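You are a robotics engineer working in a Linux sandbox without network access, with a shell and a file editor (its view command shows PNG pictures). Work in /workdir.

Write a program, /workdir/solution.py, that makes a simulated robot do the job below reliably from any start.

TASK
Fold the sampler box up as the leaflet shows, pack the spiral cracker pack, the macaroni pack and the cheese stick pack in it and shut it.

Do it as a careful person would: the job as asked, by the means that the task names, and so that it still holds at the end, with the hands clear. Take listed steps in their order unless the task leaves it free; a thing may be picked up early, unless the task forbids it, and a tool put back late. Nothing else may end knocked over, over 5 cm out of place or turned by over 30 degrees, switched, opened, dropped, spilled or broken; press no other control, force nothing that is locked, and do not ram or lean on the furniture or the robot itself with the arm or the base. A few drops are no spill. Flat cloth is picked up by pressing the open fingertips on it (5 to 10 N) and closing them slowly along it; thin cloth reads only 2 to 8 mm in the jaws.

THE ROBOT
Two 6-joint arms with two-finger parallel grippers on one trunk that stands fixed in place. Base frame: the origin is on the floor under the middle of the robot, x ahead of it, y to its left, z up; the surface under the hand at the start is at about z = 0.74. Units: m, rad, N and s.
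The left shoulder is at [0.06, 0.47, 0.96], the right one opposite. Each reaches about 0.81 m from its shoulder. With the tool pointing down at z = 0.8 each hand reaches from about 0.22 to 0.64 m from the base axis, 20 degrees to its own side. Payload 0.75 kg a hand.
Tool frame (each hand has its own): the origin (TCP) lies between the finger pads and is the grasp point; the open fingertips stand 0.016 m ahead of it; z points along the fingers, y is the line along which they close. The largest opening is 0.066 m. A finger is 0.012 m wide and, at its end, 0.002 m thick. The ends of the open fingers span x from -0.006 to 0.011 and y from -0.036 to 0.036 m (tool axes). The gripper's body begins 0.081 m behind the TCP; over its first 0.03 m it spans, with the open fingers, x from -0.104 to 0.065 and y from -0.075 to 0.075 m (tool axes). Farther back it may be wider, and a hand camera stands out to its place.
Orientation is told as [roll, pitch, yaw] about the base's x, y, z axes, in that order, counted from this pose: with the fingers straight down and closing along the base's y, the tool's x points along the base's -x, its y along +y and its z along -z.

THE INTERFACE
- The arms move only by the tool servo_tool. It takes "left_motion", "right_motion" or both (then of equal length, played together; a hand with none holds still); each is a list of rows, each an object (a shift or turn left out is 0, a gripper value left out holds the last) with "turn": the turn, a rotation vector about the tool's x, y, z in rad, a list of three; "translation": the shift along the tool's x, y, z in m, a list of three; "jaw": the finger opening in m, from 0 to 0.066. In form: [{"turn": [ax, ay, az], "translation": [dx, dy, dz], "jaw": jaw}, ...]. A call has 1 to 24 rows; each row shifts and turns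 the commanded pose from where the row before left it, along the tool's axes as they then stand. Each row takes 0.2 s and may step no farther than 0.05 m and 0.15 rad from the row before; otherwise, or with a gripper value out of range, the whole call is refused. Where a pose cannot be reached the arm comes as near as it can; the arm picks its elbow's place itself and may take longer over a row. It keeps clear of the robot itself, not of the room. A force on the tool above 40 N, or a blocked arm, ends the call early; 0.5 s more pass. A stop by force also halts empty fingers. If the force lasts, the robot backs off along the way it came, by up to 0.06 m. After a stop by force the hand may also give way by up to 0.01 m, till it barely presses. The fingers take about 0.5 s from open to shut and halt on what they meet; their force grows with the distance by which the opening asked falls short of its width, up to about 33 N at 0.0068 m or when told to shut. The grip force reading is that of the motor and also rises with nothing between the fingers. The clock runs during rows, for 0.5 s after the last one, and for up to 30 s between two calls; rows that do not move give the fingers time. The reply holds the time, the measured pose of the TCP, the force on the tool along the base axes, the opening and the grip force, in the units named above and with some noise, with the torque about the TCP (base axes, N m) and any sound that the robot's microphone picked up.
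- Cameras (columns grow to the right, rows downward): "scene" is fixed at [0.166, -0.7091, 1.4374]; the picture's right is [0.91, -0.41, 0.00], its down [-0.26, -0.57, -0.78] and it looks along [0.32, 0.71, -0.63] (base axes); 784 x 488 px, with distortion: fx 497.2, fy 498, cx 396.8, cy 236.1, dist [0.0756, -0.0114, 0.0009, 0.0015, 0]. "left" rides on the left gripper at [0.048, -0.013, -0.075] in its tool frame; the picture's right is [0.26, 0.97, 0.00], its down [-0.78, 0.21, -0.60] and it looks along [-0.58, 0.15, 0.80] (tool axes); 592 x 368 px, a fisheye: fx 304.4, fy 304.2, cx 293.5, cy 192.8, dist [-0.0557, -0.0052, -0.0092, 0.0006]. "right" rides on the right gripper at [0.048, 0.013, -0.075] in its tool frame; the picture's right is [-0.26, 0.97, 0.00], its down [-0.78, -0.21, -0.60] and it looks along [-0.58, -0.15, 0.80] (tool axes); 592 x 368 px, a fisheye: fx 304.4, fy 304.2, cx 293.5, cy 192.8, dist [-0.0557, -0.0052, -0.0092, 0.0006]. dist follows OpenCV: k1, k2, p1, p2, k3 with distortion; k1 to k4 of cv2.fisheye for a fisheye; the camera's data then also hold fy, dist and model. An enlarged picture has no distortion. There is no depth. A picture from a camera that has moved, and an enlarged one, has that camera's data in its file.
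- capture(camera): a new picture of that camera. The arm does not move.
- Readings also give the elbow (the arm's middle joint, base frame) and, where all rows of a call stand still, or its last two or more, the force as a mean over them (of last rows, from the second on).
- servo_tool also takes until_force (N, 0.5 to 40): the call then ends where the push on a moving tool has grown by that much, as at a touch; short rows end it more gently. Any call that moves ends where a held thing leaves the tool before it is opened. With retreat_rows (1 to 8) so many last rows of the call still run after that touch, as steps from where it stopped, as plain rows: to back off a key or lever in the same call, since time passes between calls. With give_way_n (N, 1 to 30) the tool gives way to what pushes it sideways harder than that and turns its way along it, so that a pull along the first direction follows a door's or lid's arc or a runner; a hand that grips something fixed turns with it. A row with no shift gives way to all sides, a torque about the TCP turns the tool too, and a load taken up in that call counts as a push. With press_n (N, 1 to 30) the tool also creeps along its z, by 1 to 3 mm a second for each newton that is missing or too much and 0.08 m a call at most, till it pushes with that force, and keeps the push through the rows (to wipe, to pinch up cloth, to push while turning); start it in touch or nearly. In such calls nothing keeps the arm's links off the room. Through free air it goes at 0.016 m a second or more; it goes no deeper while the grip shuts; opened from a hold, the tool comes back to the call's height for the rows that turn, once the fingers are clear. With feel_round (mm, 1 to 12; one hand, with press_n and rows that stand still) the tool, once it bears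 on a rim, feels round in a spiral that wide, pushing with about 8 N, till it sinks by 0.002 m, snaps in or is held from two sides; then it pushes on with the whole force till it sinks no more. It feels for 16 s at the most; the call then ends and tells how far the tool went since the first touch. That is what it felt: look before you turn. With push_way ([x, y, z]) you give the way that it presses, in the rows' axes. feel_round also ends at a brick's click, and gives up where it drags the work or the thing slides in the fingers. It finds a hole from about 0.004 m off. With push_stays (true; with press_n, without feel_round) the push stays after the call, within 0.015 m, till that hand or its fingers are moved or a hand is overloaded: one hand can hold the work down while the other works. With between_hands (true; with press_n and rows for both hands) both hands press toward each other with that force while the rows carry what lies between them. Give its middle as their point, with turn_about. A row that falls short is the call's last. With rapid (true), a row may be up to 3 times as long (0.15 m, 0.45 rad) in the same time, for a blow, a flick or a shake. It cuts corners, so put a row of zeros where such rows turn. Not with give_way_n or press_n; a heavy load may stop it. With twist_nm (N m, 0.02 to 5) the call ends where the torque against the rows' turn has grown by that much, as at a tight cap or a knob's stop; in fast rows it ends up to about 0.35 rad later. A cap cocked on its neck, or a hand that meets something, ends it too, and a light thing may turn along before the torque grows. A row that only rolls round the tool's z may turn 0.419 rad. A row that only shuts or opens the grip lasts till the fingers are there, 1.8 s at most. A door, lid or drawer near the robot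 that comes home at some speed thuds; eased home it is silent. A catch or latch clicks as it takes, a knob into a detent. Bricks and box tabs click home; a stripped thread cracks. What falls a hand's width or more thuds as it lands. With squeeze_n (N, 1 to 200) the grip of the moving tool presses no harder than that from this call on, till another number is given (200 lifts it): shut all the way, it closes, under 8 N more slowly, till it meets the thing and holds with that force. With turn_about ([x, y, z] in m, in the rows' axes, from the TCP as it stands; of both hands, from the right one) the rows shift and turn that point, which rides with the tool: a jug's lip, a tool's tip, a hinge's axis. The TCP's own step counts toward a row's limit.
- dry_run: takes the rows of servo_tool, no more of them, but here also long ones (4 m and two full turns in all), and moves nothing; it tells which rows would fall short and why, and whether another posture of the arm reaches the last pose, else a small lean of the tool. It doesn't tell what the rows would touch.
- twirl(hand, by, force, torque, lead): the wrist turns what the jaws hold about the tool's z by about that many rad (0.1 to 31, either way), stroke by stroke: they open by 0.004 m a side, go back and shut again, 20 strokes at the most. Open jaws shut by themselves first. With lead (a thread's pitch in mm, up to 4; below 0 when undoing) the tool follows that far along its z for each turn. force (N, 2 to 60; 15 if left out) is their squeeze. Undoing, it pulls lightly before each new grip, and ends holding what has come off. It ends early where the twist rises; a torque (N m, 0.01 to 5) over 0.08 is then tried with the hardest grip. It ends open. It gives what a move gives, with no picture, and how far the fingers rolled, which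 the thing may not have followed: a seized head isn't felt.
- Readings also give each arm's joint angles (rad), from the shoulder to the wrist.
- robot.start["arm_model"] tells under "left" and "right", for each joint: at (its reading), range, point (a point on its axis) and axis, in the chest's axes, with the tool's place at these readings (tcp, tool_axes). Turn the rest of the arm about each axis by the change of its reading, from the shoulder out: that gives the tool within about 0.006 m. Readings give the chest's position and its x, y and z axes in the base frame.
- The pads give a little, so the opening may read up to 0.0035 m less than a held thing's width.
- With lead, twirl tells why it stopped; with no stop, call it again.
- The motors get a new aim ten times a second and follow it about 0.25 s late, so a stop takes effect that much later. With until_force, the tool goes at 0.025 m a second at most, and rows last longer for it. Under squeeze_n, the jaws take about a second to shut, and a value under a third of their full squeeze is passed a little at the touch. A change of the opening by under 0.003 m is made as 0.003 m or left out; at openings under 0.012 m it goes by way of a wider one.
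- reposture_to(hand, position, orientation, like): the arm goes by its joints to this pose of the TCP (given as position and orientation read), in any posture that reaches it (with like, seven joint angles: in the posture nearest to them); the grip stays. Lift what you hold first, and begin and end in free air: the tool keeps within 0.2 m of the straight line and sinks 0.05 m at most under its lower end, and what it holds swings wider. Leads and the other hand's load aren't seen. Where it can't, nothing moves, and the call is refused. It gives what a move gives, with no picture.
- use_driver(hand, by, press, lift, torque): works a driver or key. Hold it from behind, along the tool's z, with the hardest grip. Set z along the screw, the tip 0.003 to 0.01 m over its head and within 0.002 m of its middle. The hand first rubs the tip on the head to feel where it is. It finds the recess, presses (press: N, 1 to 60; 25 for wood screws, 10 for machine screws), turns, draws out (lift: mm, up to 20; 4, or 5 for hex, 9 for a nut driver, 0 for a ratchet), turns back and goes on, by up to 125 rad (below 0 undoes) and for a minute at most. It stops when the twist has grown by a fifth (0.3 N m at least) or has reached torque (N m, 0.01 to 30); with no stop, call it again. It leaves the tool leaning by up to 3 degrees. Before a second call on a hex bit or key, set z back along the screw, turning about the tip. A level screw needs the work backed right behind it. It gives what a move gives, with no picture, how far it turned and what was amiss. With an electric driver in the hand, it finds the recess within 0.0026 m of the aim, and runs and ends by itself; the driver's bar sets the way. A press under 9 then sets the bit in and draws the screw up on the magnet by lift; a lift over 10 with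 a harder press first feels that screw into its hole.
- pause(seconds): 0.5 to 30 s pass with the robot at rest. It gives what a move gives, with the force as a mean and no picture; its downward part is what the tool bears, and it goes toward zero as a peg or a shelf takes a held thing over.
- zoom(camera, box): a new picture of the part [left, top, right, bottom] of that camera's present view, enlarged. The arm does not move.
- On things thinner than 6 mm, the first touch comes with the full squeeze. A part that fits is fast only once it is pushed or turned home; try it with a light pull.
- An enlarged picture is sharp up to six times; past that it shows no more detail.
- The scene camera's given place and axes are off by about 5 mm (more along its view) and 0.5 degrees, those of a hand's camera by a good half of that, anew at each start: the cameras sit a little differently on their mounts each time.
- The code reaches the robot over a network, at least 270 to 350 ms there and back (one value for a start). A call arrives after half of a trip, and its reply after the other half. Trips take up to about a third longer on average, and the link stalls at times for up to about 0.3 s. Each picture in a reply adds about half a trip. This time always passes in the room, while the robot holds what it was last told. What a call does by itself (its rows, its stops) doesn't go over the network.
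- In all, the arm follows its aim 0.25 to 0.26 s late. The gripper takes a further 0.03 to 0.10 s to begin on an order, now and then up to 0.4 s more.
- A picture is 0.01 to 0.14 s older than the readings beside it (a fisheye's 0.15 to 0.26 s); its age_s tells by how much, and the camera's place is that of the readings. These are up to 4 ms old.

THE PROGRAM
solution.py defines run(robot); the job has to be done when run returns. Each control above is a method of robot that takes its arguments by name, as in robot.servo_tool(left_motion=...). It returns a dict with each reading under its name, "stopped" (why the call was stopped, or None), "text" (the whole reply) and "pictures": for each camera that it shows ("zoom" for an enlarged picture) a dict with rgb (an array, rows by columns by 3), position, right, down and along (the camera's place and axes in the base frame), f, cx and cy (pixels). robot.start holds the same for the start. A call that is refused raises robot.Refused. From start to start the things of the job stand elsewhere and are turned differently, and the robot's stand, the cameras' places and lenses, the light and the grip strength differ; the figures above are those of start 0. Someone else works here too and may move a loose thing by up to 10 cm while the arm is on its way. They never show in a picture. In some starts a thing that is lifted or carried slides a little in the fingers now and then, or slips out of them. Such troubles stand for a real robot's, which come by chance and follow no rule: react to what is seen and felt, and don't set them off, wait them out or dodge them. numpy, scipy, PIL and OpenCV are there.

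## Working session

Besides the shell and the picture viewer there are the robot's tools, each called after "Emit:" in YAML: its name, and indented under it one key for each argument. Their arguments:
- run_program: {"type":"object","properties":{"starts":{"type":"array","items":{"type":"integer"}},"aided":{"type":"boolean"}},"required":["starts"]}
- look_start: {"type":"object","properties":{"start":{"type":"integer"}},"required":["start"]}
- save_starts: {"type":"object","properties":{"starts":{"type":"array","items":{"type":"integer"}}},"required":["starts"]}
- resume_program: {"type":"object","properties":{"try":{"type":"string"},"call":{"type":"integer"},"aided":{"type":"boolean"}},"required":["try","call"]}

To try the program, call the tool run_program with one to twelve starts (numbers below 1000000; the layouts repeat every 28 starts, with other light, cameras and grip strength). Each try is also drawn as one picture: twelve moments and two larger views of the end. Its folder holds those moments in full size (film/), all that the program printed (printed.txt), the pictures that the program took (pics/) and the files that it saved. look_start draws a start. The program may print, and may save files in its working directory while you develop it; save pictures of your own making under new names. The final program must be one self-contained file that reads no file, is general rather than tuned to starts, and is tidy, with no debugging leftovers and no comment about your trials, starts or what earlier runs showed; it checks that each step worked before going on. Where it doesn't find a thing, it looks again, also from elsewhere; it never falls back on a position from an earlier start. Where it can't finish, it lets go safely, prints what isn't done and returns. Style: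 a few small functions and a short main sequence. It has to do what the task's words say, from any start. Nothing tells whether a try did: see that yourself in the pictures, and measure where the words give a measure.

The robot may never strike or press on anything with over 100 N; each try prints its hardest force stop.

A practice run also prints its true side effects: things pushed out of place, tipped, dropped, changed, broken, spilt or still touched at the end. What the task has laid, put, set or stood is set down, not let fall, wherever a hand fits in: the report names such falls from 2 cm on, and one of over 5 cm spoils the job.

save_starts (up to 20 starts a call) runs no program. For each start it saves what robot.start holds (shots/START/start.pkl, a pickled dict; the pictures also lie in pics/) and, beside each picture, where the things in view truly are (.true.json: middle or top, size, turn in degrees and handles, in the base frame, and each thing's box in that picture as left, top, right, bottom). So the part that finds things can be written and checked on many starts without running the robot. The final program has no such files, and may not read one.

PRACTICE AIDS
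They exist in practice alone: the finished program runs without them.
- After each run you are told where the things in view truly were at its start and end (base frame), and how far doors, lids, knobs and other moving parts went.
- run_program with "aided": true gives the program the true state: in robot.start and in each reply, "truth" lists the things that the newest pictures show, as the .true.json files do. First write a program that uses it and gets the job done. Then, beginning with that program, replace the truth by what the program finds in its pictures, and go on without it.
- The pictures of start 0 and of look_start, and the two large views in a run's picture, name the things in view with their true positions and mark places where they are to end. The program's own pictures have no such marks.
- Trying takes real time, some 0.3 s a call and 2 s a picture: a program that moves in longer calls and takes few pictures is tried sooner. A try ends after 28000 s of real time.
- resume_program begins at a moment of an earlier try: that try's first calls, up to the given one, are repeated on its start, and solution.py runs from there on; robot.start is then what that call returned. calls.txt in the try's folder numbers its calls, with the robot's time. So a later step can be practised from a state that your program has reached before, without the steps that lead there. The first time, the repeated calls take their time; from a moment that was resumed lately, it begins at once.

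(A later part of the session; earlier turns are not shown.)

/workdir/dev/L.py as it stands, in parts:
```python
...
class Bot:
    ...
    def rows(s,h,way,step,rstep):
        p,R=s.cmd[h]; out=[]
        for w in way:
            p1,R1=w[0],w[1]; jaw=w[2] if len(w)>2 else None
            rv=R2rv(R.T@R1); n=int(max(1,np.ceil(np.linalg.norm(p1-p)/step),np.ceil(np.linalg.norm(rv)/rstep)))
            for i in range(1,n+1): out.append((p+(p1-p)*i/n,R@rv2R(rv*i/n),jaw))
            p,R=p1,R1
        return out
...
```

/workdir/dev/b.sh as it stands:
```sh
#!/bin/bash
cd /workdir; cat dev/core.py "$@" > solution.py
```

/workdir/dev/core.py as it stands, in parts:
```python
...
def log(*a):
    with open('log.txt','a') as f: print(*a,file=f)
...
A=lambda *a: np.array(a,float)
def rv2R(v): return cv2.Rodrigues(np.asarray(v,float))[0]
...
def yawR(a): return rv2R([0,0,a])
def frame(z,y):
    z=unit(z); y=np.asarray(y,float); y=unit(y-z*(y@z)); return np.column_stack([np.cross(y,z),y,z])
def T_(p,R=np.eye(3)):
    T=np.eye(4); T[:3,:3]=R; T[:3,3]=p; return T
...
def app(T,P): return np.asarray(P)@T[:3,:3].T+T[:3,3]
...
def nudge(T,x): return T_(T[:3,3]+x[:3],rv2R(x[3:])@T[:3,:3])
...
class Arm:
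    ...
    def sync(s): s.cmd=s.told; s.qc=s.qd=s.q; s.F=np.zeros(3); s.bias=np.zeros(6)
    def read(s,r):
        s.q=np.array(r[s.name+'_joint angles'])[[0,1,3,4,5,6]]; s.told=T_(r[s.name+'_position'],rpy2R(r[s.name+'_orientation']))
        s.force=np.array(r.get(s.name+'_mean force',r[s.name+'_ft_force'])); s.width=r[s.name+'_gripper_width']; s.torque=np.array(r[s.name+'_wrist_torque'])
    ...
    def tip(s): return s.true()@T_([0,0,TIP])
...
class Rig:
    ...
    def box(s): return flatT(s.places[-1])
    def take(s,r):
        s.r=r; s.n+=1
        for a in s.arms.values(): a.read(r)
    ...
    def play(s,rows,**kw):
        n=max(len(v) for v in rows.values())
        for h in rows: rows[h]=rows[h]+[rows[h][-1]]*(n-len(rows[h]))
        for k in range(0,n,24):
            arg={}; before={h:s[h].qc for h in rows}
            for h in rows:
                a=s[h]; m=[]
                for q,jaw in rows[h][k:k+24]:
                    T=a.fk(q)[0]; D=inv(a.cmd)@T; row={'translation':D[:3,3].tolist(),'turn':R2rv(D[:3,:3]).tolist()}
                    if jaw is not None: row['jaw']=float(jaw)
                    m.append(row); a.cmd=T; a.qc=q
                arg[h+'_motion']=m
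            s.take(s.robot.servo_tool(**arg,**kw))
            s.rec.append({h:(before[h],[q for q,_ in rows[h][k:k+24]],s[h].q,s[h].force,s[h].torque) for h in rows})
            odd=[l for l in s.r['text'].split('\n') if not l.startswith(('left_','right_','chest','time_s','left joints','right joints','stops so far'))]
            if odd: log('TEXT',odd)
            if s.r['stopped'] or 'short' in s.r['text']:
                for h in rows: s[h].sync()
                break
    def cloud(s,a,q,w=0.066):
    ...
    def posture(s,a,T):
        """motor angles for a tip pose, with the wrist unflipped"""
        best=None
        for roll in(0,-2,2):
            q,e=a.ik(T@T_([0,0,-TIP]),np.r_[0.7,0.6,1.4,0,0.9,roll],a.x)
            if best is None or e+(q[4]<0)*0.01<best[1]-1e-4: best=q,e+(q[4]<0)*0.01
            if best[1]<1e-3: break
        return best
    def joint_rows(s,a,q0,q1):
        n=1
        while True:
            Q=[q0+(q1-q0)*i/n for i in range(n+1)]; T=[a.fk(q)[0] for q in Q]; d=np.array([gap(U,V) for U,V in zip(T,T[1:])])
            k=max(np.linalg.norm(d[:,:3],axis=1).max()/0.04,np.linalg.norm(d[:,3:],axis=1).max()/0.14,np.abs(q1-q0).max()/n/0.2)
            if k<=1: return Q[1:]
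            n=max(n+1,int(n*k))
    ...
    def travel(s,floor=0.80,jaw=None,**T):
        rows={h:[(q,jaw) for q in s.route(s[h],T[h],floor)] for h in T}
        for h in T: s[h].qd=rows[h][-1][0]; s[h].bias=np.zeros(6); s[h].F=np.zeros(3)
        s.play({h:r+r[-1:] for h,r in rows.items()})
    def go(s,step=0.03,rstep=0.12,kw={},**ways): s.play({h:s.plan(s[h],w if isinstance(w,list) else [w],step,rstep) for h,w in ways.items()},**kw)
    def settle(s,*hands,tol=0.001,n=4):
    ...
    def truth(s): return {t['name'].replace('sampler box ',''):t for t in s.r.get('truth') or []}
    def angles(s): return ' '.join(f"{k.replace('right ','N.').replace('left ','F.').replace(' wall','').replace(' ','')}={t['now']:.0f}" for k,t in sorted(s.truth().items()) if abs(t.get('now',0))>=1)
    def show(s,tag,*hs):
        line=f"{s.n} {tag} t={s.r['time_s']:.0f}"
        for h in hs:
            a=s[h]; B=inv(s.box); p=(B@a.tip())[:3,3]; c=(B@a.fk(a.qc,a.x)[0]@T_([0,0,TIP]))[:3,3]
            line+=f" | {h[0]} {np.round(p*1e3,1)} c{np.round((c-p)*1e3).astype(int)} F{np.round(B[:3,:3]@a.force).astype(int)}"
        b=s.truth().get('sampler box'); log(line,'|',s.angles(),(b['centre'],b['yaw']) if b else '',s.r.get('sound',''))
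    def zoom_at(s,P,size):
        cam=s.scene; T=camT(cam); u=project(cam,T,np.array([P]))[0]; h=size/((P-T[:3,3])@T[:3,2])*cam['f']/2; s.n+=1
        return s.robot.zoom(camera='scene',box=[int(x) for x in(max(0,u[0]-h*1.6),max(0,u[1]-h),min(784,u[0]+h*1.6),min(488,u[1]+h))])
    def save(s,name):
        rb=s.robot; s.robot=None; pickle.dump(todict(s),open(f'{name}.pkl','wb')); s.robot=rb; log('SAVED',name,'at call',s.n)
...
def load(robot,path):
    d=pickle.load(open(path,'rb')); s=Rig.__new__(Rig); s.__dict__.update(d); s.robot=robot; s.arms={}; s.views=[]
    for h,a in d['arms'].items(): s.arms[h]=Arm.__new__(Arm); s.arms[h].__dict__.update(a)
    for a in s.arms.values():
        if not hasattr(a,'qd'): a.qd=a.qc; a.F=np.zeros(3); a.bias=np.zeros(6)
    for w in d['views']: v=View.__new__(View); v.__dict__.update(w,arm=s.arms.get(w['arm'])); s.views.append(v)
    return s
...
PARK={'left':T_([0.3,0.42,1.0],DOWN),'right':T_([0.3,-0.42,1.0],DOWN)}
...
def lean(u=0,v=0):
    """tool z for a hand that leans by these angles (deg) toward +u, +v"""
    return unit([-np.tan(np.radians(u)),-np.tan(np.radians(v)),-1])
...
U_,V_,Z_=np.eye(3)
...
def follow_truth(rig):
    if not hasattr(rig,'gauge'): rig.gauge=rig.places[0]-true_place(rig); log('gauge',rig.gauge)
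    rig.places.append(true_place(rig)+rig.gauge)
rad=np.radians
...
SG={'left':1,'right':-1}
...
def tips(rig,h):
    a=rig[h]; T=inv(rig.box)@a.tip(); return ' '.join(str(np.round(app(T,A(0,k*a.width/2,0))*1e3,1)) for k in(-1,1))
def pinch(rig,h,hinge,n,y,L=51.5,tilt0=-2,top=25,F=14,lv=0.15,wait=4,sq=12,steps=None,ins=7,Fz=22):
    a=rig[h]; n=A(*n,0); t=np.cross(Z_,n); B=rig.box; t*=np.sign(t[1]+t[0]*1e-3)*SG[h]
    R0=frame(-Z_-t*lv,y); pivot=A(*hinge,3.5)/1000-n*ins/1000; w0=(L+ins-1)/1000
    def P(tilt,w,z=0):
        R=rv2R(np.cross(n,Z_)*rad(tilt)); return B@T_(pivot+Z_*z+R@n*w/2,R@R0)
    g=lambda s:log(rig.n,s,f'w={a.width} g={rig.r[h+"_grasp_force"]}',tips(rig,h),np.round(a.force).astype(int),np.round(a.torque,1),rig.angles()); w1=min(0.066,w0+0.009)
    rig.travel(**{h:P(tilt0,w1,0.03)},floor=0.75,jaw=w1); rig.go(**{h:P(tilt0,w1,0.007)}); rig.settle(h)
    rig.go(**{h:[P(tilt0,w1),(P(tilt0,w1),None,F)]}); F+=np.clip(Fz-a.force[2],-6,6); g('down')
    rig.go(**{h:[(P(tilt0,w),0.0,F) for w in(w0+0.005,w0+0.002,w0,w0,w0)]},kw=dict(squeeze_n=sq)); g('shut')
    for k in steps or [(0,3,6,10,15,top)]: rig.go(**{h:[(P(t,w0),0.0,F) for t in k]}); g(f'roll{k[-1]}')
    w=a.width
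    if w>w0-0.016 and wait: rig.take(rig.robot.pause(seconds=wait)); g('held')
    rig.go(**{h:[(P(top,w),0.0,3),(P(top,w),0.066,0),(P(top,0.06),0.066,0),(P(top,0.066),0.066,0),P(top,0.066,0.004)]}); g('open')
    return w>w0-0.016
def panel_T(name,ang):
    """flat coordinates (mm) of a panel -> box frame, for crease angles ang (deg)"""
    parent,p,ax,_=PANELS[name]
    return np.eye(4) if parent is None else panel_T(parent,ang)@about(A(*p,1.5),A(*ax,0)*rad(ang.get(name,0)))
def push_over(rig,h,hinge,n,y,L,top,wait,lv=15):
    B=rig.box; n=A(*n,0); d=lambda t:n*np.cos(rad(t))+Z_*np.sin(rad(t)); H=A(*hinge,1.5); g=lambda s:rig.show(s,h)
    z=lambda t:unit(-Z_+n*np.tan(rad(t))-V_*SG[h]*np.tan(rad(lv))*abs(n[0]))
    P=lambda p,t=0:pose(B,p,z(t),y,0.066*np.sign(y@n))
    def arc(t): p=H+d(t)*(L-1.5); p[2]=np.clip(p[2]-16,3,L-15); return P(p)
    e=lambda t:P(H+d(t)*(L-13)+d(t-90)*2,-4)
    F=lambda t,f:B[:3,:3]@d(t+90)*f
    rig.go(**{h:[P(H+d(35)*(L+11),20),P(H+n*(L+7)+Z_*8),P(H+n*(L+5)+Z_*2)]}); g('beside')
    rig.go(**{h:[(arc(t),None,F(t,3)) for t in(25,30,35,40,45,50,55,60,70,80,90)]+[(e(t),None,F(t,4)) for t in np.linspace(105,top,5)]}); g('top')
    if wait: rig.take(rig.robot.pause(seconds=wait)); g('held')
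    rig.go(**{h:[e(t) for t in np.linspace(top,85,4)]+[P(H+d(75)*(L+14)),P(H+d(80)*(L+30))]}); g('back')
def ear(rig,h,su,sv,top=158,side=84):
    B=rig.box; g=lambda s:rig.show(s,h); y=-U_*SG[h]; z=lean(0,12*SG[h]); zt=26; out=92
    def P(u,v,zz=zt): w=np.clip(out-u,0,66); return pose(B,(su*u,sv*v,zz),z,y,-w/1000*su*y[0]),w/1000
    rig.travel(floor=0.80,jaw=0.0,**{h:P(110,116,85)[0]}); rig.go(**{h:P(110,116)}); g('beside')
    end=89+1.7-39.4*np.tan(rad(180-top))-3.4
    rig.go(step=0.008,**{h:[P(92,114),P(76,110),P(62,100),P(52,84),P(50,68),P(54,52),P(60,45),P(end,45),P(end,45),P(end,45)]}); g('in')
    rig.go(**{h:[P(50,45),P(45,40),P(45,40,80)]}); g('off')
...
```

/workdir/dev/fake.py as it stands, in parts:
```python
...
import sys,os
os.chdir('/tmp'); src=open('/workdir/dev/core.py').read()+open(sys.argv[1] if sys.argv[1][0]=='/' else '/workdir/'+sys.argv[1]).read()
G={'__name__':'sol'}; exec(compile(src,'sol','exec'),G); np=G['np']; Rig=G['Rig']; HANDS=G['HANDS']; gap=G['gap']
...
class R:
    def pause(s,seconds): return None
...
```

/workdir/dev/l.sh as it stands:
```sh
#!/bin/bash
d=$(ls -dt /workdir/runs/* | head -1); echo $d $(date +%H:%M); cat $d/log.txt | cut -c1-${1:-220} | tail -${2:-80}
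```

Emit:
resume_program:
  try: "runs/018_start13"
  call: 54
  aided: true

```text
start 13: the program ran to its end; ended at 157 s after 44 calls; force stops 0; side effects: sampler is still touched; picture: runs/025_start13/film.png
truly, at the start (base frame, m): sampler box middle [0.411, 0.001, 0.741], turned -179.0 degrees; spiral cracker pack middle [0.624, 0.186, 0.754], turned 34.0 degrees; sampler box inside top [0.411, -0.001, 0.743], turned -179.0 degrees; macaroni pack middle [0.476, 0.299, 0.754], turned 73.0 degrees; cheese stick pack middle [0.37, -0.385, 0.754], turned -119.0 degrees; sampler box right back ear middle [0.301, -0.107, 0.741], turned to 0.0 degrees (shut 90.0, open 0.0); sampler box back wall middle [0.413, -0.106, 0.741], turned to -0.0 degrees (shut 90.0, open 0.0); sampler box right side middle [0.299, -0.001, 0.741], turned to 0.0 degrees (shut 90.0, open 0.0); sampler box right lid wing middle [0.312, -0.213, 0.741], turned to 0.0 degrees (shut 90.0, open 0.0); sampler box lid middle [0.414, -0.208, 0.741], turned to 0.0 degrees (shut 90.0, open 0.0); sampler box right front ear middle [0.298, 0.107, 0.741], turned to -0.0 degrees (shut 90.0, open 0.0); sampler box inner wall middle [0.409, 0.166, 0.741], turned to -0.0 degrees (shut 90.0, open 0.0); sampler box wall top middle [0.409, 0.137, 0.741], turned to -0.0 degrees (shut 90.0, open 0.0); sampler box front wall middle [0.41, 0.108, 0.741], turned to -0.0 degrees (shut 90.0, open 0.0); sampler box left back ear middle [0.525, -0.104, 0.741], turned to 0.0 degrees (shut 90.0, open 0.0); sampler box leaflet middle [0.641, -0.124, 0.89], turned -90.0 degrees
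truly, at the end (base frame, m): sampler box middle [0.399, 0.051, 0.741], turned 180.0 degrees; spiral cracker pack middle [0.624, 0.186, 0.754], turned 34.0 degrees; sampler box inside top [0.399, 0.049, 0.743], turned 180.0 degrees; macaroni pack middle [0.476, 0.299, 0.754], turned 73.0 degrees; cheese stick pack middle [0.37, -0.385, 0.754], turned -119.0 degrees; sampler box back wall middle [0.398, -0.056, 0.741], turned to 0.1 degrees (shut 90.0, open 0.0); sampler box right front ear middle [0.287, 0.159, 0.742], turned to 0.0 degrees (shut 90.0, open 0.0); sampler box right back ear middle [0.286, -0.055, 0.742], turned to 0.1 degrees (shut 90.0, open 0.0); sampler box left back ear middle [0.51, -0.056, 0.742], turned to 0.1 degrees (shut 90.0, open 0.0); sampler box inner wall middle [0.4, 0.216, 0.742], turned to 0.2 degrees (shut 90.0, open 0.0); sampler box right side middle [0.287, 0.052, 0.742], turned to 0.1 degrees (shut 90.0, open 0.0); sampler box left side middle [0.511, 0.05, 0.742], turned to 0.1 degrees (shut 90.0, open 0.0); sampler box wall top middle [0.399, 0.187, 0.742], turned to -0.2 degrees (shut 90.0, open 0.0); sampler box lid middle [0.398, -0.158, 0.742], turned to -0.1 degrees (shut 90.0, open 0.0); sampler box front wall middle [0.399, 0.158, 0.742], turned to 0.3 degrees (shut 90.0, open 0.0); sampler box right lid wing middle [0.296, -0.161, 0.742], turned to 0.2 degrees (shut 90.0, open 0.0)
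truly, parts that move: sampler box right back ear turns from 90 (shut) to 0 (open) degrees: 0 at the start, 0 to 0.1 on the way, 0.1 at the end; sampler box back wall turns from 90 (shut) to 0 (open) degrees: -0 at the start, -0 to 0.1 on the way, 0.1 at the end; sampler box right side turns from 90 (shut) to 0 (open) degrees: 0 at the start, 0 to 0.1 on the way, 0.1 at the end; sampler box right lid wing turns from 90 (shut) to 0 (open) degrees: 0 at the start, 0 to 0.3 on the way, 0.2 at the end; sampler box lid turns from 90 (shut) to 0 (open) degrees: 0 at the start, -0.1 to 0 on the way, -0.1 at the end; sampler box right front ear turns from 90 (shut) to 0 (open) degrees: -0 at the start, -0 to -0 on the way, 0 at the end; sampler box inner wall turns from 90 (shut) to 0 (open) degrees: -0 at the start, -0 to 0.2 on the way, 0.2 at the end; sampler box wall top turns from 90 (shut) to 0 (open) degrees: -0 at the start, -0.2 to -0 on the way, -0.2 at the end
```

```bash
cd /workdir && dev/l.sh 200 50
```

```text
/workdir/runs/025_start13 17:43
[-0.0025  0.0007  0.0023] 0.2560000000000001 [ 0.3965  0.0517 -0.0024]
0.28 [278.7 273.2 740.5] [-3.1  3.3 19.2]
0.262 [261.1 270.  741.7] [ 1.6 -0.2  2.6]
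0.257 [255.7 270.8 740.6] [-1.2  3.3 16.3]
0.253 [251.6 270.  740.9] [ 0.   1.4 18.5]
TEXT ["left hand out of reach, approached as far as the arm can: row 1 (row 1: the arm would meet the robot's body; short by 0.009 m and 0.0 rad)"]
0.25 [249.2 270.4 749.4] [ 0.4 -0.8  1.2]
TEXT ["left hand out of reach, approached as far as the arm can: row 1 (row 1: the arm would meet the robot's body; short by 0.01 m and 0.0 rad)"]
TEXT ["left hand out of reach, approached as far as the arm can: row 1 (row 1: the arm would meet the robot's body; short by 0.007 m and 0.0 rad)"]
0.247 [249.3 268.7 750. ] [ 0.9 -0.3  0.7]
TEXT ["left hand out of reach, approached as far as the arm can: row 1 (row 1: the arm would meet the robot's body; short by 0.01 m and 0.017 rad)"]
TEXT ["left hand out of reach, approached as far as the arm can: row 1 (row 1: the arm would meet the robot's body; short by 0.007 m and 0.0 rad)"]
0.243 [243.8 270.5 749.6] [ 0.4 -0.1  0.5]
TEXT ["left hand out of reach, approached as far as the arm can: row 1 (row 1: the arm would meet the robot's body; short by 0.01 m and 0.017 rad)"]
```

```bash
cd /workdir && python3 - <<'EOF'
s=open('dev/core.py').read()
a=s.index('def pinch('); b=s.index('def panel_T')
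s=s[:a]+'''def tb(rig): b=rig.truth().get('sampler box'); return (b['centre'][:2],b['yaw']) if b else ''
def note(rig,h,s): a=rig[h]; log(rig.n,s,f'w={a.width} g={rig.r[h+"_grasp_force"]}',tips(rig,h),np.round(a.force).astype(int),rig.angles(),tb(rig),rig.r.get('sound',''))
class Crease:
    """poses of a hand whose outer finger works a panel: r outward from the hinge, z up (mm)"""
    def __init__(s,rig,h,hinge,n,y,L,lv=0.15):
        s.rig,s.h,s.L,s.y=rig,h,L,y; s.H=A(*hinge,0); s.n=A(*n,0); t=np.cross(Z_,s.n); s.R=frame(-Z_-t*np.sign(t[1]+t[0]*1e-3)*SG[h]*lv,y)
    def outer(s,p,tilt,w):
        R=rv2R(np.cross(s.n,Z_)*rad(tilt)); return s.rig.box@T_((s.H+s.n*p[0]+Z_*p[1]-R@s.n*w/2)/1000,R@s.R)
    def inner(s,p,tilt,w): return s.outer(p+w*dirn(tilt),tilt,w)
    def edge(s,t,back=0): return A(0,1.5)+dirn(t)*(s.L-back)+dirn(t-90)*1.5
    def force(s,t,f): d=dirn(t)*f; return s.rig.box[:3,:3]@(s.n*d[0]+Z_*d[1])
def dirn(t): return A(np.cos(rad(t)),np.sin(rad(t)))
def bear(rig,h,T,force):
    """press down at T until the reading is near force; returns the feed-forward that does it"""
    F=force-8; rig.go(**{h:[T,(T,None,F)]})
    for k in range(3):
        miss=force-rig[h].force[2]
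        if abs(miss)<3: break
        F+=np.clip(miss*0.8,-8,8); rig.go(**{h:(T,None,F)})
    return F
def pinch(c,top=25,tilt0=-2,ins=7):
    rig,h=c.rig,c.h; a=rig[h]; w0=c.L+ins-1; w1=min(66,w0+9); P=lambda t,w,z=0:c.inner(A(-ins,3.5+z),t,w)
    rig.go(**{h:[(P(tilt0,w1,20),w1/1000),P(tilt0,w1,7)]}); rig.settle(h); F=bear(rig,h,P(tilt0,w1),22); note(rig,h,'down')
    rig.go(**{h:[(P(tilt0,w),0.0,F) for w in(w0+5,w0+2,w0,w0,w0)]},kw=dict(squeeze_n=12)); note(rig,h,'shut')
    rig.go(**{h:[(P(t,w0),0.0,F) for t in(0,3,6,10,15,20,top)]}); note(rig,h,'roll')
    return a.width*1000>w0-13
def let_go(c):
    rig,h=c.rig,c.h; a=rig[h]; T=a.tip(); w=min(0.066,a.width+0.004); up=lambda z:nudge(T,A(0,0,z,0,0,0))
    rig.go(**{h:[(T,w,a.F),(T,w,0),(up(0.012),w),(up(0.02),0.066)]}); note(rig,h,'open')
def push_over(c,t0,top,wait):
    rig,h=c.rig,c.h; a=rig[h]; w=a.width*1000; tilt=lambda t:np.interp(t,[t0,70,90,110],[25,0,0,-4])
    def P(t):
        p=c.edge(t)-A(0,np.interp(t,[t0,55,80],[7,8,15])) if t<=90 else c.edge(t,13); return c.outer(p,tilt(t),w)
    rig.go(**{h:[(P(t),w/1000,c.force(np.interp(t,[40,70],[190,160]) if t<70 else t+90,4)) for t in[*np.arange(t0,90,8),90,*np.linspace(105,top,5)]]},kw=dict(squeeze_n=200)); note(rig,h,'top')
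    if wait: rig.take(rig.robot.pause(seconds=wait))
    rig.go(**{h:[P(t) for t in np.linspace(top,90,4)]+[c.outer(c.edge(75),0,w),c.outer(c.edge(75)+A(0,30),0,w)]}); note(rig,h,'back')
def raise_panel(c,top,wait):
    rig,h=c.rig,c.h; rig.travel(floor=0.76,jaw=0.066,**{h:c.inner(A(-7,45),0,66)}); good=0
    for k in range(6):
        good+=pinch(c,tilt0=(-2,-2,-1,-3,-2,-1)[k])
        if good==2: break
        let_go(c); follow_truth(rig)
    push_over(c,42,top,wait)
'''+s[b:]
a=s.index('def push_over(rig,h,hinge'); b=s.index('def ear(')
s=s[:a]+s[b:]
open('dev/core.py','w').write(s)
EOF
cat > dev/e2.py <<'EOF'
def run(robot):
    rig=load(robot,'/workdir/runs/018_start13/s1.pkl'); h='left'
    for sg in(1,-1):
        raise_panel(Crease(rig,h,(86.5*sg,45),(sg,0),-U_,51.5),147,7); follow_truth(rig); rig.show('x',h,'right')
    rig.save('sides')
    for su in(1,-1): ear(rig,h,su,1); follow_truth(rig)
    rig.zoom_at(app(rig.box,A(0,0,0.03)),0.25); rig.save('ears')
EOF
python3 dev/fake.py dev/e2.py; dev/b.sh dev/e2.py
```

```text
-- sides 238
-- ears 258
```

Emit:
resume_program:
  try: "runs/018_start13"
  call: 54
  aided: true

```text
start 13: the program ran to its end; ended at 208 s after 46 calls; force stops 1, the hardest at 40 N; side effects: sampler is still touched; picture: runs/026_start13/film.png
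truly, at the start (base frame, m): sampler box middle [0.411, 0.001, 0.741], turned -179.0 degrees; spiral cracker pack middle [0.624, 0.186, 0.754], turned 34.0 degrees; sampler box inside top [0.411, -0.001, 0.743], turned -179.0 degrees; macaroni pack middle [0.476, 0.299, 0.754], turned 73.0 degrees; cheese stick pack middle [0.37, -0.385, 0.754], turned -119.0 degrees; sampler box right back ear middle [0.301, -0.107, 0.741], turned to 0.0 degrees (shut 90.0, open 0.0); sampler box back wall middle [0.413, -0.106, 0.741], turned to -0.0 degrees (shut 90.0, open 0.0); sampler box right side middle [0.299, -0.001, 0.741], turned to 0.0 degrees (shut 90.0, open 0.0); sampler box right lid wing middle [0.312, -0.213, 0.741], turned to 0.0 degrees (shut 90.0, open 0.0); sampler box lid middle [0.414, -0.208, 0.741], turned to 0.0 degrees (shut 90.0, open 0.0); sampler box right front ear middle [0.298, 0.107, 0.741], turned to -0.0 degrees (shut 90.0, open 0.0); sampler box inner wall middle [0.409, 0.166, 0.741], turned to -0.0 degrees (shut 90.0, open 0.0); sampler box wall top middle [0.409, 0.137, 0.741], turned to -0.0 degrees (shut 90.0, open 0.0); sampler box front wall middle [0.41, 0.108, 0.741], turned to -0.0 degrees (shut 90.0, open 0.0); sampler box left back ear middle [0.525, -0.104, 0.741], turned to 0.0 degrees (shut 90.0, open 0.0); sampler box leaflet middle [0.641, -0.124, 0.89], turned -90.0 degrees
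truly, at the end (base frame, m): sampler box middle [0.391, 0.052, 0.741], turned -176.0 degrees; spiral cracker pack middle [0.624, 0.186, 0.754], turned 34.0 degrees; sampler box inside top [0.392, 0.051, 0.743], turned -176.0 degrees; macaroni pack middle [0.476, 0.299, 0.754], turned 73.0 degrees; cheese stick pack middle [0.37, -0.385, 0.754], turned -119.0 degrees; sampler box back wall middle [0.399, -0.055, 0.741], turned to 0.0 degrees (shut 90.0, open 0.0); sampler box right side middle [0.28, 0.045, 0.748], turned to 14.5 degrees (shut 90.0, open 0.0); sampler box right front ear middle [0.273, 0.152, 0.748], turned to 0.1 degrees (shut 90.0, open 0.0); sampler box right back ear middle [0.288, -0.062, 0.748], turned to 1.1 degrees (shut 90.0, open 0.0); sampler box left back ear middle [0.509, -0.047, 0.749], turned to 0.9 degrees (shut 90.0, open 0.0); sampler box front wall middle [0.384, 0.159, 0.742], turned to 0.1 degrees (shut 90.0, open 0.0); sampler box left side middle [0.502, 0.06, 0.748], turned to 15.2 degrees (shut 90.0, open 0.0); sampler box wall top middle [0.382, 0.188, 0.742], turned to -0.2 degrees (shut 90.0, open 0.0); sampler box lid middle [0.405, -0.156, 0.741], turned to -0.0 degrees (shut 90.0, open 0.0); sampler box inner wall middle [0.381, 0.217, 0.742], turned to 0.2 degrees (shut 90.0, open 0.0); sampler box right lid wing middle [0.304, -0.166, 0.742], turned to 0.2 degrees (shut 90.0, open 0.0)
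truly, parts that move: sampler box right back ear turns from 90 (shut) to 0 (open) degrees: 0 at the start, 0 to 2.2 on the way, 1.1 at the end; sampler box back wall turns from 90 (shut) to 0 (open) degrees: -0 at the start, -0 to 2.4 on the way, 0 at the end; sampler box right side turns from 90 (shut) to 0 (open) degrees: 0 at the start, 0 to 39.3 on the way, 14.5 at the end; sampler box right lid wing turns from 90 (shut) to 0 (open) degrees: 0 at the start, 0 to 0.3 on the way, 0.2 at the end; sampler box lid turns from 90 (shut) to 0 (open) degrees: 0 at the start, -0.2 to 0 on the way, -0 at the end; sampler box right front ear turns from 90 (shut) to 0 (open) degrees: -0 at the start, -0 to 0.1 on the way, 0.1 at the end; sampler box inner wall turns from 90 (shut) to 0 (open) degrees: -0 at the start, -0 to 0.2 on the way, 0.2 at the end; sampler box wall top turns from 90 (shut) to 0 (open) degrees: -0 at the start, -0.2 to -0 on the way, -0.2 at the end
```

```bash
cd /workdir && dev/l.sh 200 50
```

```text
/workdir/runs/026_start13 17:46
62 down w=0.066 g=0.0 [146.8  46.6   0.5] [80.8 46.4  2.9] [ 5 -3 24]  ([0.399, 0.051], 180.0) 
63 shut w=0.0543 g=9.6 [135.6  47.    0.5] [81.3 46.6  2.9] [ 3 -2 25]  ([0.399, 0.051], 180.0) 
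64 roll w=0.0494 g=11.0 [129.7  46.7  23.8] [84.9 46.2  3.1] [ 5 -3 19] F.side=27 ([0.399, 0.051], 180.0) 
65 open w=0.0658 g=0.1 [139.1  53.4  35.7] [79.  52.3  8.9] [  7  -5 -10] back=2 F.backear=2 F.side=9 N.backear=2 ([0.395, 0.053], -178.0) 
TEXT ['stopped in row 3 (right hand): the force on the tool passed its limit at 40 N (the readings are from after the stop); the commanded pose is now the measured one']
67 down w=0.066 g=0.1 [139.5  42.7   0.3] [73.6 43.2  2.9] [-1  1 22] F.backear=1 F.side=8 N.backear=1 ([0.393, 0.053], -178.0) 
68 shut w=0.059 g=9.5 [134.6  43.    0.7] [75.7 43.3  3. ] [ 0  0 22] F.backear=1 F.side=9 N.backear=1 ([0.395, 0.053], -178.0) 
69 roll w=0.0523 g=5.3 [126.8  42.6  25.9] [79.5 42.4  3.7] [ 3 -1 18] F.backear=1 F.side=39 N.backear=1 ([0.395, 0.053], -178.0) 
70 top w=0.0523 g=0.1 [44.9 48.4  6.3] [-7.2 49.  11.3] [ 7 -5 -4] F.backear=1 F.side=15 N.backear=1 ([0.391, 0.053], -176.0) 
72 back w=0.0523 g=0.0 [92.2 45.6 66.4] [39.9 46.3 67.3] [-1  0 -2] F.backear=1 F.side=15 N.backear=1 ([0.391, 0.053], -176.0) 
72 x t=148 | l [71.6 43.3 66.9] c[ 9 -1 14] F[-1  0 -2] | r [  0.1 -55.1   3.1] c[-18 -17 -39] F[-1 -1  1] | F.backear=1 F.side=15 N.backear=1 ([0.391, 0.053, 0.741], -176.0) 
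77 down w=0.0658 g=0.0 [-81.3  45.6   3. ] [-147.1   45.6    0.4] [-3  4 22] F.side=15 N.backear=1 ([0.391, 0.053], -176.0) 
78 shut w=0.058 g=9.7 [-81.5  45.2   3.4] [-139.5   45.4    1. ] [-3  4 20] F.side=15 N.backear=1 ([0.39, 0.053], -176.0) 
79 roll w=0.053 g=5.4 [-84.9  45.4   4.4] [-133.    46.1   26.6] [-2  3 18] F.side=15 N.backear=1 N.side=30 ([0.39, 0.053], -176.0) 
80 open w=0.066 g=0.1 [-82.4  45.7  13.6] [-142.2   46.7   41.4] [ 4 -4 -3] F.side=15 N.backear=1 N.side=9 ([0.391, 0.053], -176.0) 
86 down w=0.0658 g=0.1 [-80.9  44.8   3.6] [-146.7   45.3    1.5] [-3  4 24] F.side=15 N.backear=1 N.side=9 ([0.391, 0.053], -176.0) 
87 shut w=0.0572 g=9.4 [-81.6  45.6   2.5] [-138.7   46.     0.6] [-3  4 22] F.side=15 N.backear=1 N.side=9 ([0.391, 0.052], -176.0) 
88 roll w=0.0523 g=7.4 [-83.7  44.7   3.8] [-131.1   45.6   25.8] [-4  5 22] F.side=15 N.backear=1 N.side=39 ([0.391, 0.052], -176.0) 
89 top w=0.0525 g=0.0 [-7.4 49.9 24. ] [-59.7  50.1  20.2] [-4  4  1] F.side=15 N.backear=1 N.side=14 ([0.391, 0.052], -176.0) 
91 back w=0.0525 g=0.0 [-51.3  49.2  72. ] [-103.8   49.5   71.9] [ 1 -1 -2] F.side=15 N.backear=1 N.side=14 ([0.391, 0.052], -176.0) 
91 x t=187 | l [-77.7  50.   71.9] c[ 2 -4  9] F[ 1 -1 -2] | r [  0.4 -54.1   3.1] c[-18 -17 -39] F[ 0 -1  2] | F.side=15 N.backear=1 N.side=14 ([0.391, 0.052, 0.741], -176.0) 
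SAVED sides at call 91
93 beside t=191 | l [108.5 109.7  31.7] c[ 1  6 -6] F[ 0 -1  1] | F.side=15 N.backear=1 N.side=14 ([0.391, 0.052, 0.741], -176.0) 
94 in t=196 | l [77.5 44.8 27.1] c[ 4  0 -1] F[-6  5  1] | F.side=15 N.backear=1 N.side=14 ([0.391, 0.052, 0.741], -176.0) 
95 off t=198 | l [63.2 42.5 67.1] c[ 5 -2 13] F[ 0  1 -4] | F.side=15 N.backear=1 N.side=14 ([0.391, 0.052, 0.741], -176.0) 
97 beside t=201 | l [-108.3  112.8   30.1] c[-2  3 -4] F[1 0 2] | F.side=15 N.backear=1 N.side=14 ([0.391, 0.052, 0.741], -176.0) 
98 in t=206 | l [-81.1  47.   26.4] c[-1 -2  0] F[-1  2  1] | F.side=15 N.backear=1 N.side=14 ([0.391, 0.052, 0.741], -176.0) 
99 off t=208 | l [-76.   44.9  69.6] c[ 7 -5 10] F[ 0  0 -3] | F.side=15 N.backear=1 N.side=14 ([0.391, 0.052, 0.741], -176.0) 
SAVED ears at call 100
```

```bash
cd /workdir && cat > dev/e3.py <<'EOF'
def run(robot):
    rig=load(robot,'/workdir/runs/018_start13/s1.pkl'); h='left'; a=rig[h]
    for p in([0.5,0.14,0.83],[0.3,0.2,0.83]):
        rig.travel(left=T_(p,frame(lean(0,9),-U_))); q0=a.qc.copy(); log('at',q0)
        for d,n in((0.05,3),(0.06,1),(0.06,3),(0.05,1),(0.04,1),(0.03,1),(0.02,1),(0.0,1),(-0.05,5),(-0.04,1),(-0.02,1),(0.0,1),(0.05,1),(-0.05,2),(0,8)):
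            q=q0+d*A(1,-1,1,1,1,1); rig.play({h:[(a.qc+(q-a.qc)*(i+1)/n,None) for i in range(n)]}); log(d,n,np.round((a.qc-a.q)*1e3*A(1,-1,1,1,1,1)).astype(int),np.round(a.force))
EOF
dev/b.sh dev/e3.py
```

```text
(no output)
```

Emit:
resume_program:
  try: "runs/018_start13"
  call: 54
  aided: true

```text
start 13: the program ran to its end; ended at 151 s after 32 calls; force stops 0; side effects: sampler is still touched; picture: runs/027_start13/film.png
truly, at the start (base frame, m): sampler box middle [0.411, 0.001, 0.741], turned -179.0 degrees; spiral cracker pack middle [0.624, 0.186, 0.754], turned 34.0 degrees; sampler box inside top [0.411, -0.001, 0.743], turned -179.0 degrees; macaroni pack middle [0.476, 0.299, 0.754], turned 73.0 degrees; cheese stick pack middle [0.37, -0.385, 0.754], turned -119.0 degrees; sampler box right back ear middle [0.301, -0.107, 0.741], turned to 0.0 degrees (shut 90.0, open 0.0); sampler box back wall middle [0.413, -0.106, 0.741], turned to -0.0 degrees (shut 90.0, open 0.0); sampler box right side middle [0.299, -0.001, 0.741], turned to 0.0 degrees (shut 90.0, open 0.0); sampler box right lid wing middle [0.312, -0.213, 0.741], turned to 0.0 degrees (shut 90.0, open 0.0); sampler box lid middle [0.414, -0.208, 0.741], turned to 0.0 degrees (shut 90.0, open 0.0); sampler box right front ear middle [0.298, 0.107, 0.741], turned to -0.0 degrees (shut 90.0, open 0.0); sampler box inner wall middle [0.409, 0.166, 0.741], turned to -0.0 degrees (shut 90.0, open 0.0); sampler box wall top middle [0.409, 0.137, 0.741], turned to -0.0 degrees (shut 90.0, open 0.0); sampler box front wall middle [0.41, 0.108, 0.741], turned to -0.0 degrees (shut 90.0, open 0.0); sampler box left back ear middle [0.525, -0.104, 0.741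], turned to 0.0 degrees (shut 90.0, open 0.0); sampler box leaflet middle [0.641, -0.124, 0.89], turned -90.0 degrees
truly, at the end (base frame, m): sampler box middle [0.399, 0.051, 0.741], turned 180.0 degrees; spiral cracker pack middle [0.624, 0.186, 0.754], turned 34.0 degrees; sampler box inside top [0.399, 0.049, 0.743], turned 180.0 degrees; macaroni pack middle [0.476, 0.299, 0.754], turned 73.0 degrees; cheese stick pack middle [0.37, -0.385, 0.754], turned -119.0 degrees; sampler box back wall middle [0.398, -0.056, 0.741], turned to 0.1 degrees (shut 90.0, open 0.0); sampler box right front ear middle [0.287, 0.159, 0.742], turned to 0.0 degrees (shut 90.0, open 0.0); sampler box right back ear middle [0.286, -0.055, 0.742], turned to 0.1 degrees (shut 90.0, open 0.0); sampler box left back ear middle [0.51, -0.056, 0.742], turned to 0.1 degrees (shut 90.0, open 0.0); sampler box right side middle [0.287, 0.052, 0.742], turned to 0.1 degrees (shut 90.0, open 0.0); sampler box left side middle [0.511, 0.05, 0.742], turned to 0.1 degrees (shut 90.0, open 0.0); sampler box inner wall middle [0.4, 0.216, 0.742], turned to 0.2 degrees (shut 90.0, open 0.0); sampler box wall top middle [0.399, 0.187, 0.742], turned to -0.2 degrees (shut 90.0, open 0.0); sampler box front wall middle [0.399, 0.158, 0.742], turned to 0.3 degrees (shut 90.0, open 0.0); sampler box lid middle [0.398, -0.158, 0.742], turned to -0.1 degrees (shut 90.0, open 0.0); sampler box right lid wing middle [0.296, -0.161, 0.742], turned to 0.2 degrees (shut 90.0, open 0.0)
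truly, parts that move: sampler box right back ear turns from 90 (shut) to 0 (open) degrees: 0 at the start, 0 to 0.1 on the way, 0.1 at the end; sampler box back wall turns from 90 (shut) to 0 (open) degrees: -0 at the start, -0 to 0.1 on the way, 0.1 at the end; sampler box right side turns from 90 (shut) to 0 (open) degrees: 0 at the start, 0 to 0.1 on the way, 0.1 at the end; sampler box right lid wing turns from 90 (shut) to 0 (open) degrees: 0 at the start, 0 to 0.3 on the way, 0.2 at the end; sampler box lid turns from 90 (shut) to 0 (open) degrees: 0 at the start, -0.1 to 0 on the way, -0.1 at the end; sampler box right front ear turns from 90 (shut) to 0 (open) degrees: -0 at the start, -0 to -0 on the way, 0 at the end; sampler box inner wall turns from 90 (shut) to 0 (open) degrees: -0 at the start, -0 to 0.2 on the way, 0.2 at the end; sampler box wall top turns from 90 (shut) to 0 (open) degrees: -0 at the start, -0.2 to -0 on the way, -0.2 at the end
```

```bash
cd /workdir && dev/l.sh 200 50
```

```text
/workdir/runs/027_start13 17:49
at [0.5799 0.7428 1.1607 0.1786 1.1317 2.0799]
0.05 3 [ 2 26 15  2  0 -1] [ 8. -5. -2.]
0.06 1 [ 5 24 10 -2  3  4] [ 8. -5. -1.]
0.06 3 [ 5 22  8 -2  3  4] [ 7. -5. -2.]
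0.05 1 [-5 12  0 -5 -7 -6] [-4.  3. -1.]
0.04 1 [ -5   2   4  -8 -10  -4] [-7.  4.  0.]
0.03 1 [ -3  -3   1 -11  -4   0] [-3.  1.  1.]
0.02 1 [-6 -2 -2 -7 -3 -3] [-7.  4.  1.]
0.0 1 [ -6   2   4  -4 -15  -7] [-6.  4.  0.]
-0.05 5 [-8 -1 -1 -7 -9 -7] [-8.  5.  1.]
-0.04 1 [ 2  9 11 -4 -9  3] [2. 0. 0.]
-0.02 1 [  5  29  22  -7 -12   9] [ 8. -5. -2.]
0.0 1 [ 2 28 20  1 -8 -4] [ 8. -5. -2.]
0.05 1 [ 0 24 15  2 -1  1] [ 7. -6. -2.]
-0.05 2 [ -1   1   1  -7 -11 -10] [-7.  4.  1.]
0 8 [ 6 28 20 -4 -8  3] [ 8. -5. -1.]
at [0.7637 0.1856 2.1204 0.2047 0.7098 2.1953]
0.05 3 [ 4  9 11  4  1  4] [ 5. -3. -2.]
0.06 1 [ 0  8  9 12  6 -9] [ 4. -3. -2.]
0.06 3 [ 0  7  7  8  2 -9] [ 4. -3. -2.]
0.05 1 [ -8  -3  -3   2 -10 -10] [-2.  2. -1.]
0.04 1 [ -6 -13  -9  -5  -2  -3] [-3.  3.  0.]
0.03 1 [ -9 -13 -11  -1   0  -7] [-4.  3.  1.]
0.02 1 [ -8 -12 -10   3  -1  -9] [-3.  3.  0.]
0.0 1 [ -6 -11  -9  -3  -4  -9] [-3.  3.  1.]
-0.05 5 [-7 -9 -9 -7 -3  3] [-5.  2. -0.]
-0.04 1 [ 3  1  1 -1 -5  5] [-1.  0. -1.]
-0.02 1 [ 2 10 13  7 -3 -3] [ 4. -4. -2.]
0.0 1 [ 3  9 10  4  0 -6] [ 4. -3. -3.]
0.05 1 [ 6 12 11  5  6  4] [ 3. -3. -2.]
-0.05 2 [ -5 -13 -12  -6  -1  -2] [-4.  2.  1.]
0 8 [ 3 11 13  4 -4 -2] [ 4. -3. -1.]
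```

```bash
cd /workdir && cat > dev/e3.py <<'EOF'
def run(robot):
    rig=Rig(robot); rig.edge=0.305; rig.places.append(A(0.4,0,0)); rng=np.random.default_rng(1); D=[]
    rig.go(**PARK)
    for k in range(14):
        T={}
        for h in HANDS:
            while True:
                U=T_([rng.uniform(0.27,0.5),SG[h]*rng.uniform(0.14,0.45),rng.uniform(0.8,0.92)],frame(lean(rng.uniform(-25,15),SG[h]*rng.uniform(-10,30)),yawR(rng.uniform(-1.5,1.5))@V_))
                q,e=rig.posture(rig[h],U)
                if e<1e-3 and q[2]>0.6 and q[4]>0.35: T[h]=U; break
        rig.travel(**T); q0={h:rig[h].qc for h in HANDS}; s=A(*rng.choice([-1,1],6))
        for d in(0.045,0):
            rig.play({h:[(q0[h]+d*s,None)] for h in HANDS})
            D.append({h:(s*(1 if d else -1),rig[h].qc,rig[h].q,rig[h].told,rig[h].force,rig[h].torque) for h in HANDS})
    pickle.dump((D,{h:rig[h].__dict__ for h in HANDS}),open('lag.pkl','wb'))
EOF
dev/b.sh dev/e3.py
```

```text
(no output)
```

Emit:
run_program:
  starts: [0,2]
  aided: true

```text
start 0: the program crashed; ended at 6 s after 3 calls; force stops 0; side effects: none; picture: runs/028_start0/film.png
truly, at the start (base frame, m): sampler box middle [0.502, 0.015, 0.741], turned 178.0 degrees; spiral cracker pack middle [0.637, 0.355, 0.754], turned -7.0 degrees; sampler box inside top [0.502, 0.014, 0.743], turned 178.0 degrees; macaroni pack middle [0.499, 0.334, 0.754], turned 33.0 degrees; cheese stick pack middle [0.508, -0.405, 0.754], turned -83.0 degrees; sampler box right back ear middle [0.387, -0.088, 0.741], turned to 0.0 degrees (shut 90.0, open 0.0); sampler box right lid wing middle [0.395, -0.194, 0.741], turned to 0.0 degrees (shut 90.0, open 0.0); sampler box right side middle [0.39, 0.018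, 0.741], turned to 0.0 degrees (shut 90.0, open 0.0); sampler box inner wall middle [0.506, 0.18, 0.741], turned to -0.0 degrees (shut 90.0, open 0.0); sampler box right front ear middle [0.393, 0.126, 0.741], turned to -0.0 degrees (shut 90.0, open 0.0); sampler box wall top middle [0.506, 0.152, 0.741], turned to -0.0 degrees (shut 90.0, open 0.0); sampler box back wall middle [0.499, -0.092, 0.741], turned to -0.0 degrees (shut 90.0, open 0.0); sampler box front wall middle [0.505, 0.123, 0.741], turned to -0.0 degrees (shut 90.0, open 0.0); sampler box lid middle [0.496, -0.194, 0.741], turned to 0.0 degrees (shut 90.0, open 0.0); sampler box lid flap middle [0.494, -0.291, 0.741], turned to 0.0 degrees (shut 90.0, open 0.0); sampler box leaflet middle [0.689, -0.097, 0.89], turned -91.0 degrees
truly, at the end (base frame, m): sampler box middle [0.502, 0.015, 0.741], turned 178.0 degrees; spiral cracker pack middle [0.637, 0.355, 0.754], turned -7.0 degrees; sampler box inside top [0.502, 0.014, 0.743], turned 178.0 degrees; macaroni pack middle [0.499, 0.334, 0.754], turned 33.0 degrees; cheese stick pack middle [0.508, -0.405, 0.754], turned -83.0 degrees; sampler box lid flap middle [0.494, -0.291, 0.741], turned to 0.0 degrees (shut 90.0, open 0.0); sampler box right lid wing middle [0.395, -0.194, 0.741], turned to 0.0 degrees (shut 90.0, open 0.0); sampler box lid middle [0.496, -0.194, 0.741], turned to 0.0 degrees (shut 90.0, open 0.0); sampler box left lid wing middle [0.598, -0.2, 0.741], turned to 0.0 degrees (shut 90.0, open 0.0); sampler box back wall middle [0.499, -0.092, 0.741], turned to -0.0 degrees (shut 90.0, open 0.0); sampler box right back ear middle [0.387, -0.088, 0.741], turned to 0.0 degrees (shut 90.0, open 0.0); sampler box left back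 ear middle [0.611, -0.094, 0.741], turned to 0.0 degrees (shut 90.0, open 0.0); sampler box leaflet middle [0.689, -0.097, 0.89], turned -91.0 degrees; sampler box inner wall middle [0.506, 0.18, 0.741], turned to -0.0 degrees (shut 90.0, open 0.0); sampler box wall top middle [0.506, 0.152, 0.741], turned to -0.0 degrees (shut 90.0, open 0.0); sampler box right side middle [0.39, 0.018, 0.741], turned to 0.0 degrees (shut 90.0, open 0.0)
truly, parts that move: sampler box right back ear turns from 90 (shut) to 0 (open) degrees: 0 at the start, 0 to 0 on the way, 0 at the end; sampler box right lid wing turns from 90 (shut) to 0 (open) degrees: 0 at the start, 0 to 0 on the way, 0 at the end; sampler box right side turns from 90 (shut) to 0 (open) degrees: 0 at the start, 0 to 0 on the way, 0 at the end; sampler box inner wall turns from 90 (shut) to 0 (open) degrees: -0 at the start, -0 to -0 on the way, -0 at the end; sampler box right front ear turns from 90 (shut) to 0 (open) degrees: -0 at the start, -0 to -0 on the way, -0 at the end; sampler box wall top turns from 90 (shut) to 0 (open) degrees: -0 at the start, -0 to -0 on the way, -0 at the end; sampler box back wall turns from 90 (shut) to 0 (open) degrees: -0 at the start, -0 to -0 on the way, -0 at the end; sampler box front wall turns from 90 (shut) to 0 (open) degrees: -0 at the start, -0 to -0 on the way, -0 at the end
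Traceback (most recent call last):
  File "solution.py", line 455, in run
    rig.play({h:[(q0[h]+d*s,None)] for h in HANDS})
    ~~~~~~~~^^^^^^^^^^^^^^^^^^^^^^^^^^^^^^^^^^^^^^^
  File "solution.py", line 230, in play
    s.take(s.robot.servo_tool(**arg,**kw))
           ~~~~~~~~~~~~~~~~~~^^^^^^^^^^^^
Refused: row 1 steps farther than a row can; nothing moved

start 2: the program crashed; ended at 7 s after 3 calls; force stops 0; side effects: none; picture: runs/028_start2/film.png
truly, at the start (base frame, m): sampler box middle [0.416, 0.107, 0.741], turned 174.0 degrees; spiral cracker pack middle [0.521, 0.359, 0.754], turned 42.0 degrees; sampler box inside top [0.416, 0.105, 0.743], turned 174.0 degrees; macaroni pack middle [0.348, 0.376, 0.754], turned 84.0 degrees; cheese stick pack middle [0.416, -0.406, 0.754], turned 28.0 degrees; sampler box wall top middle [0.431, 0.242, 0.741], turned to -0.0 degrees (shut 90.0, open 0.0); sampler box inner wall middle [0.434, 0.271, 0.741], turned to -0.0 degrees (shut 90.0, open 0.0); sampler box back wall middle [0.404, 0.0, 0.741], turned to -0.0 degrees (shut 90.0, open 0.0); sampler box right back ear middle [0.293, 0.013, 0.741], turned to 0.0 degrees (shut 90.0, open 0.0); sampler box front wall middle [0.428, 0.214, 0.741], turned to -0.0 degrees (shut 90.0, open 0.0); sampler box lid middle [0.393, -0.101, 0.741], turned to 0.0 degrees (shut 90.0, open 0.0); sampler box right lid wing middle [0.292, -0.093, 0.741], turned to 0.0 degrees (shut 90.0, open 0.0); sampler box right front ear middle [0.316, 0.226, 0.741], turned to -0.0 degrees (shut 90.0, open 0.0); sampler box right side middle [0.304, 0.119, 0.741], turned to 0.0 degrees (shut 90.0, open 0.0); sampler box left front ear middle [0.539, 0.202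, 0.741], turned to -0.0 degrees (shut 90.0, open 0.0); sampler box left back ear middle [0.516, -0.011, 0.741], turned to 0.0 degrees (shut 90.0, open 0.0)
truly, at the end (base frame, m): sampler box middle [0.416, 0.107, 0.741], turned 174.0 degrees; spiral cracker pack middle [0.521, 0.359, 0.754], turned 42.0 degrees; sampler box inside top [0.416, 0.105, 0.743], turned 174.0 degrees; macaroni pack middle [0.348, 0.376, 0.754], turned 84.0 degrees; cheese stick pack middle [0.416, -0.406, 0.754], turned 28.0 degrees; sampler box lid flap middle [0.383, -0.198, 0.741], turned to 0.0 degrees (shut 90.0, open 0.0); sampler box inner wall middle [0.434, 0.271, 0.741], turned to -0.0 degrees (shut 90.0, open 0.0); sampler box left lid wing middle [0.494, -0.115, 0.741], turned to 0.0 degrees (shut 90.0, open 0.0); sampler box wall top middle [0.431, 0.242, 0.741], turned to -0.0 degrees (shut 90.0, open 0.0); sampler box lid middle [0.393, -0.101, 0.741], turned to 0.0 degrees (shut 90.0, open 0.0); sampler box right front ear middle [0.316, 0.226, 0.741], turned to -0.0 degrees (shut 90.0, open 0.0); sampler box front wall middle [0.428, 0.214, 0.741], turned to -0.0 degrees (shut 90.0, open 0.0); sampler box right lid wing middle [0.292, -0.093, 0.741], turned to 0.0 degrees (shut 90.0, open 0.0); sampler box left front ear middle [0.539, 0.202, 0.741], turned to -0.0 degrees (shut 90.0, open 0.0); sampler box left back ear middle [0.516, -0.011, 0.741], turned to 0.0 degrees (shut 90.0, open 0.0); sampler box leaflet middle [0.639, -0.026, 0.89], turned -89.0 degrees
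truly, parts that move: sampler box wall top turns from 90 (shut) to 0 (open) degrees: -0 at the start, -0 to -0 on the way, -0 at the end; sampler box inner wall turns from 90 (shut) to 0 (open) degrees: -0 at the start, -0 to -0 on the way, -0 at the end; sampler box back wall turns from 90 (shut) to 0 (open) degrees: -0 at the start, -0 to -0 on the way, -0 at the end; sampler box right back ear turns from 90 (shut) to 0 (open) degrees: 0 at the start, 0 to 0 on the way, 0 at the end; sampler box front wall turns from 90 (shut) to 0 (open) degrees: -0 at the start, -0 to -0 on the way, -0 at the end; sampler box lid turns from 90 (shut) to 0 (open) degrees: 0 at the start, 0 to 0 on the way, 0 at the end; sampler box right lid wing turns from 90 (shut) to 0 (open) degrees: 0 at the start, 0 to 0 on the way, 0 at the end; sampler box right front ear turns from 90 (shut) to 0 (open) degrees: -0 at the start, -0 to -0 on the way, -0 at the end
Traceback (most recent call last):
  File "solution.py", line 455, in run
    rig.play({h:[(q0[h]+d*s,None)] for h in HANDS})
    ~~~~~~~~^^^^^^^^^^^^^^^^^^^^^^^^^^^^^^^^^^^^^^^
  File "solution.py", line 230, in play
    s.take(s.robot.servo_tool(**arg,**kw))
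           ~~~~~~~~~~~~~~~~~~^^^^^^^^^^^^
Refused: row 1 steps farther than a row can; nothing moved
```

```bash
cd /workdir && python3 - <<'EOF'
s=open('dev/core.py').read()
s=s.replace("""        n=max(len(v) for v in rows.values())
        for h in rows: rows[h]=rows[h]+[rows[h][-1]]*(n-len(rows[h]))
""","""        for h in rows:
            R=[(s[h].qc,None)]
            for q,jaw in rows[h]: R+=[(p,jaw) for p in s.joint_rows(s[h],R[-1][0],q,1.05)]
            rows[h]=R[1:]
        n=max(len(v) for v in rows.values())
        for h in rows: rows[h]=rows[h]+[rows[h][-1]]*(n-len(rows[h]))
""")
s=s.replace("def joint_rows(s,a,q0,q1):","def joint_rows(s,a,q0,q1,room=1):").replace("if k<=1: return Q[1:]","if k<=room: return Q[1:]")
s=s.replace("""                for h in rows: s[h].sync()
""","""                for h in(HANDS if s.r['stopped'] else rows): s[h].sync()
""")
open('dev/core.py','w').write(s)
EOF
dev/b.sh dev/e3.py
```

```text
(no output)
```

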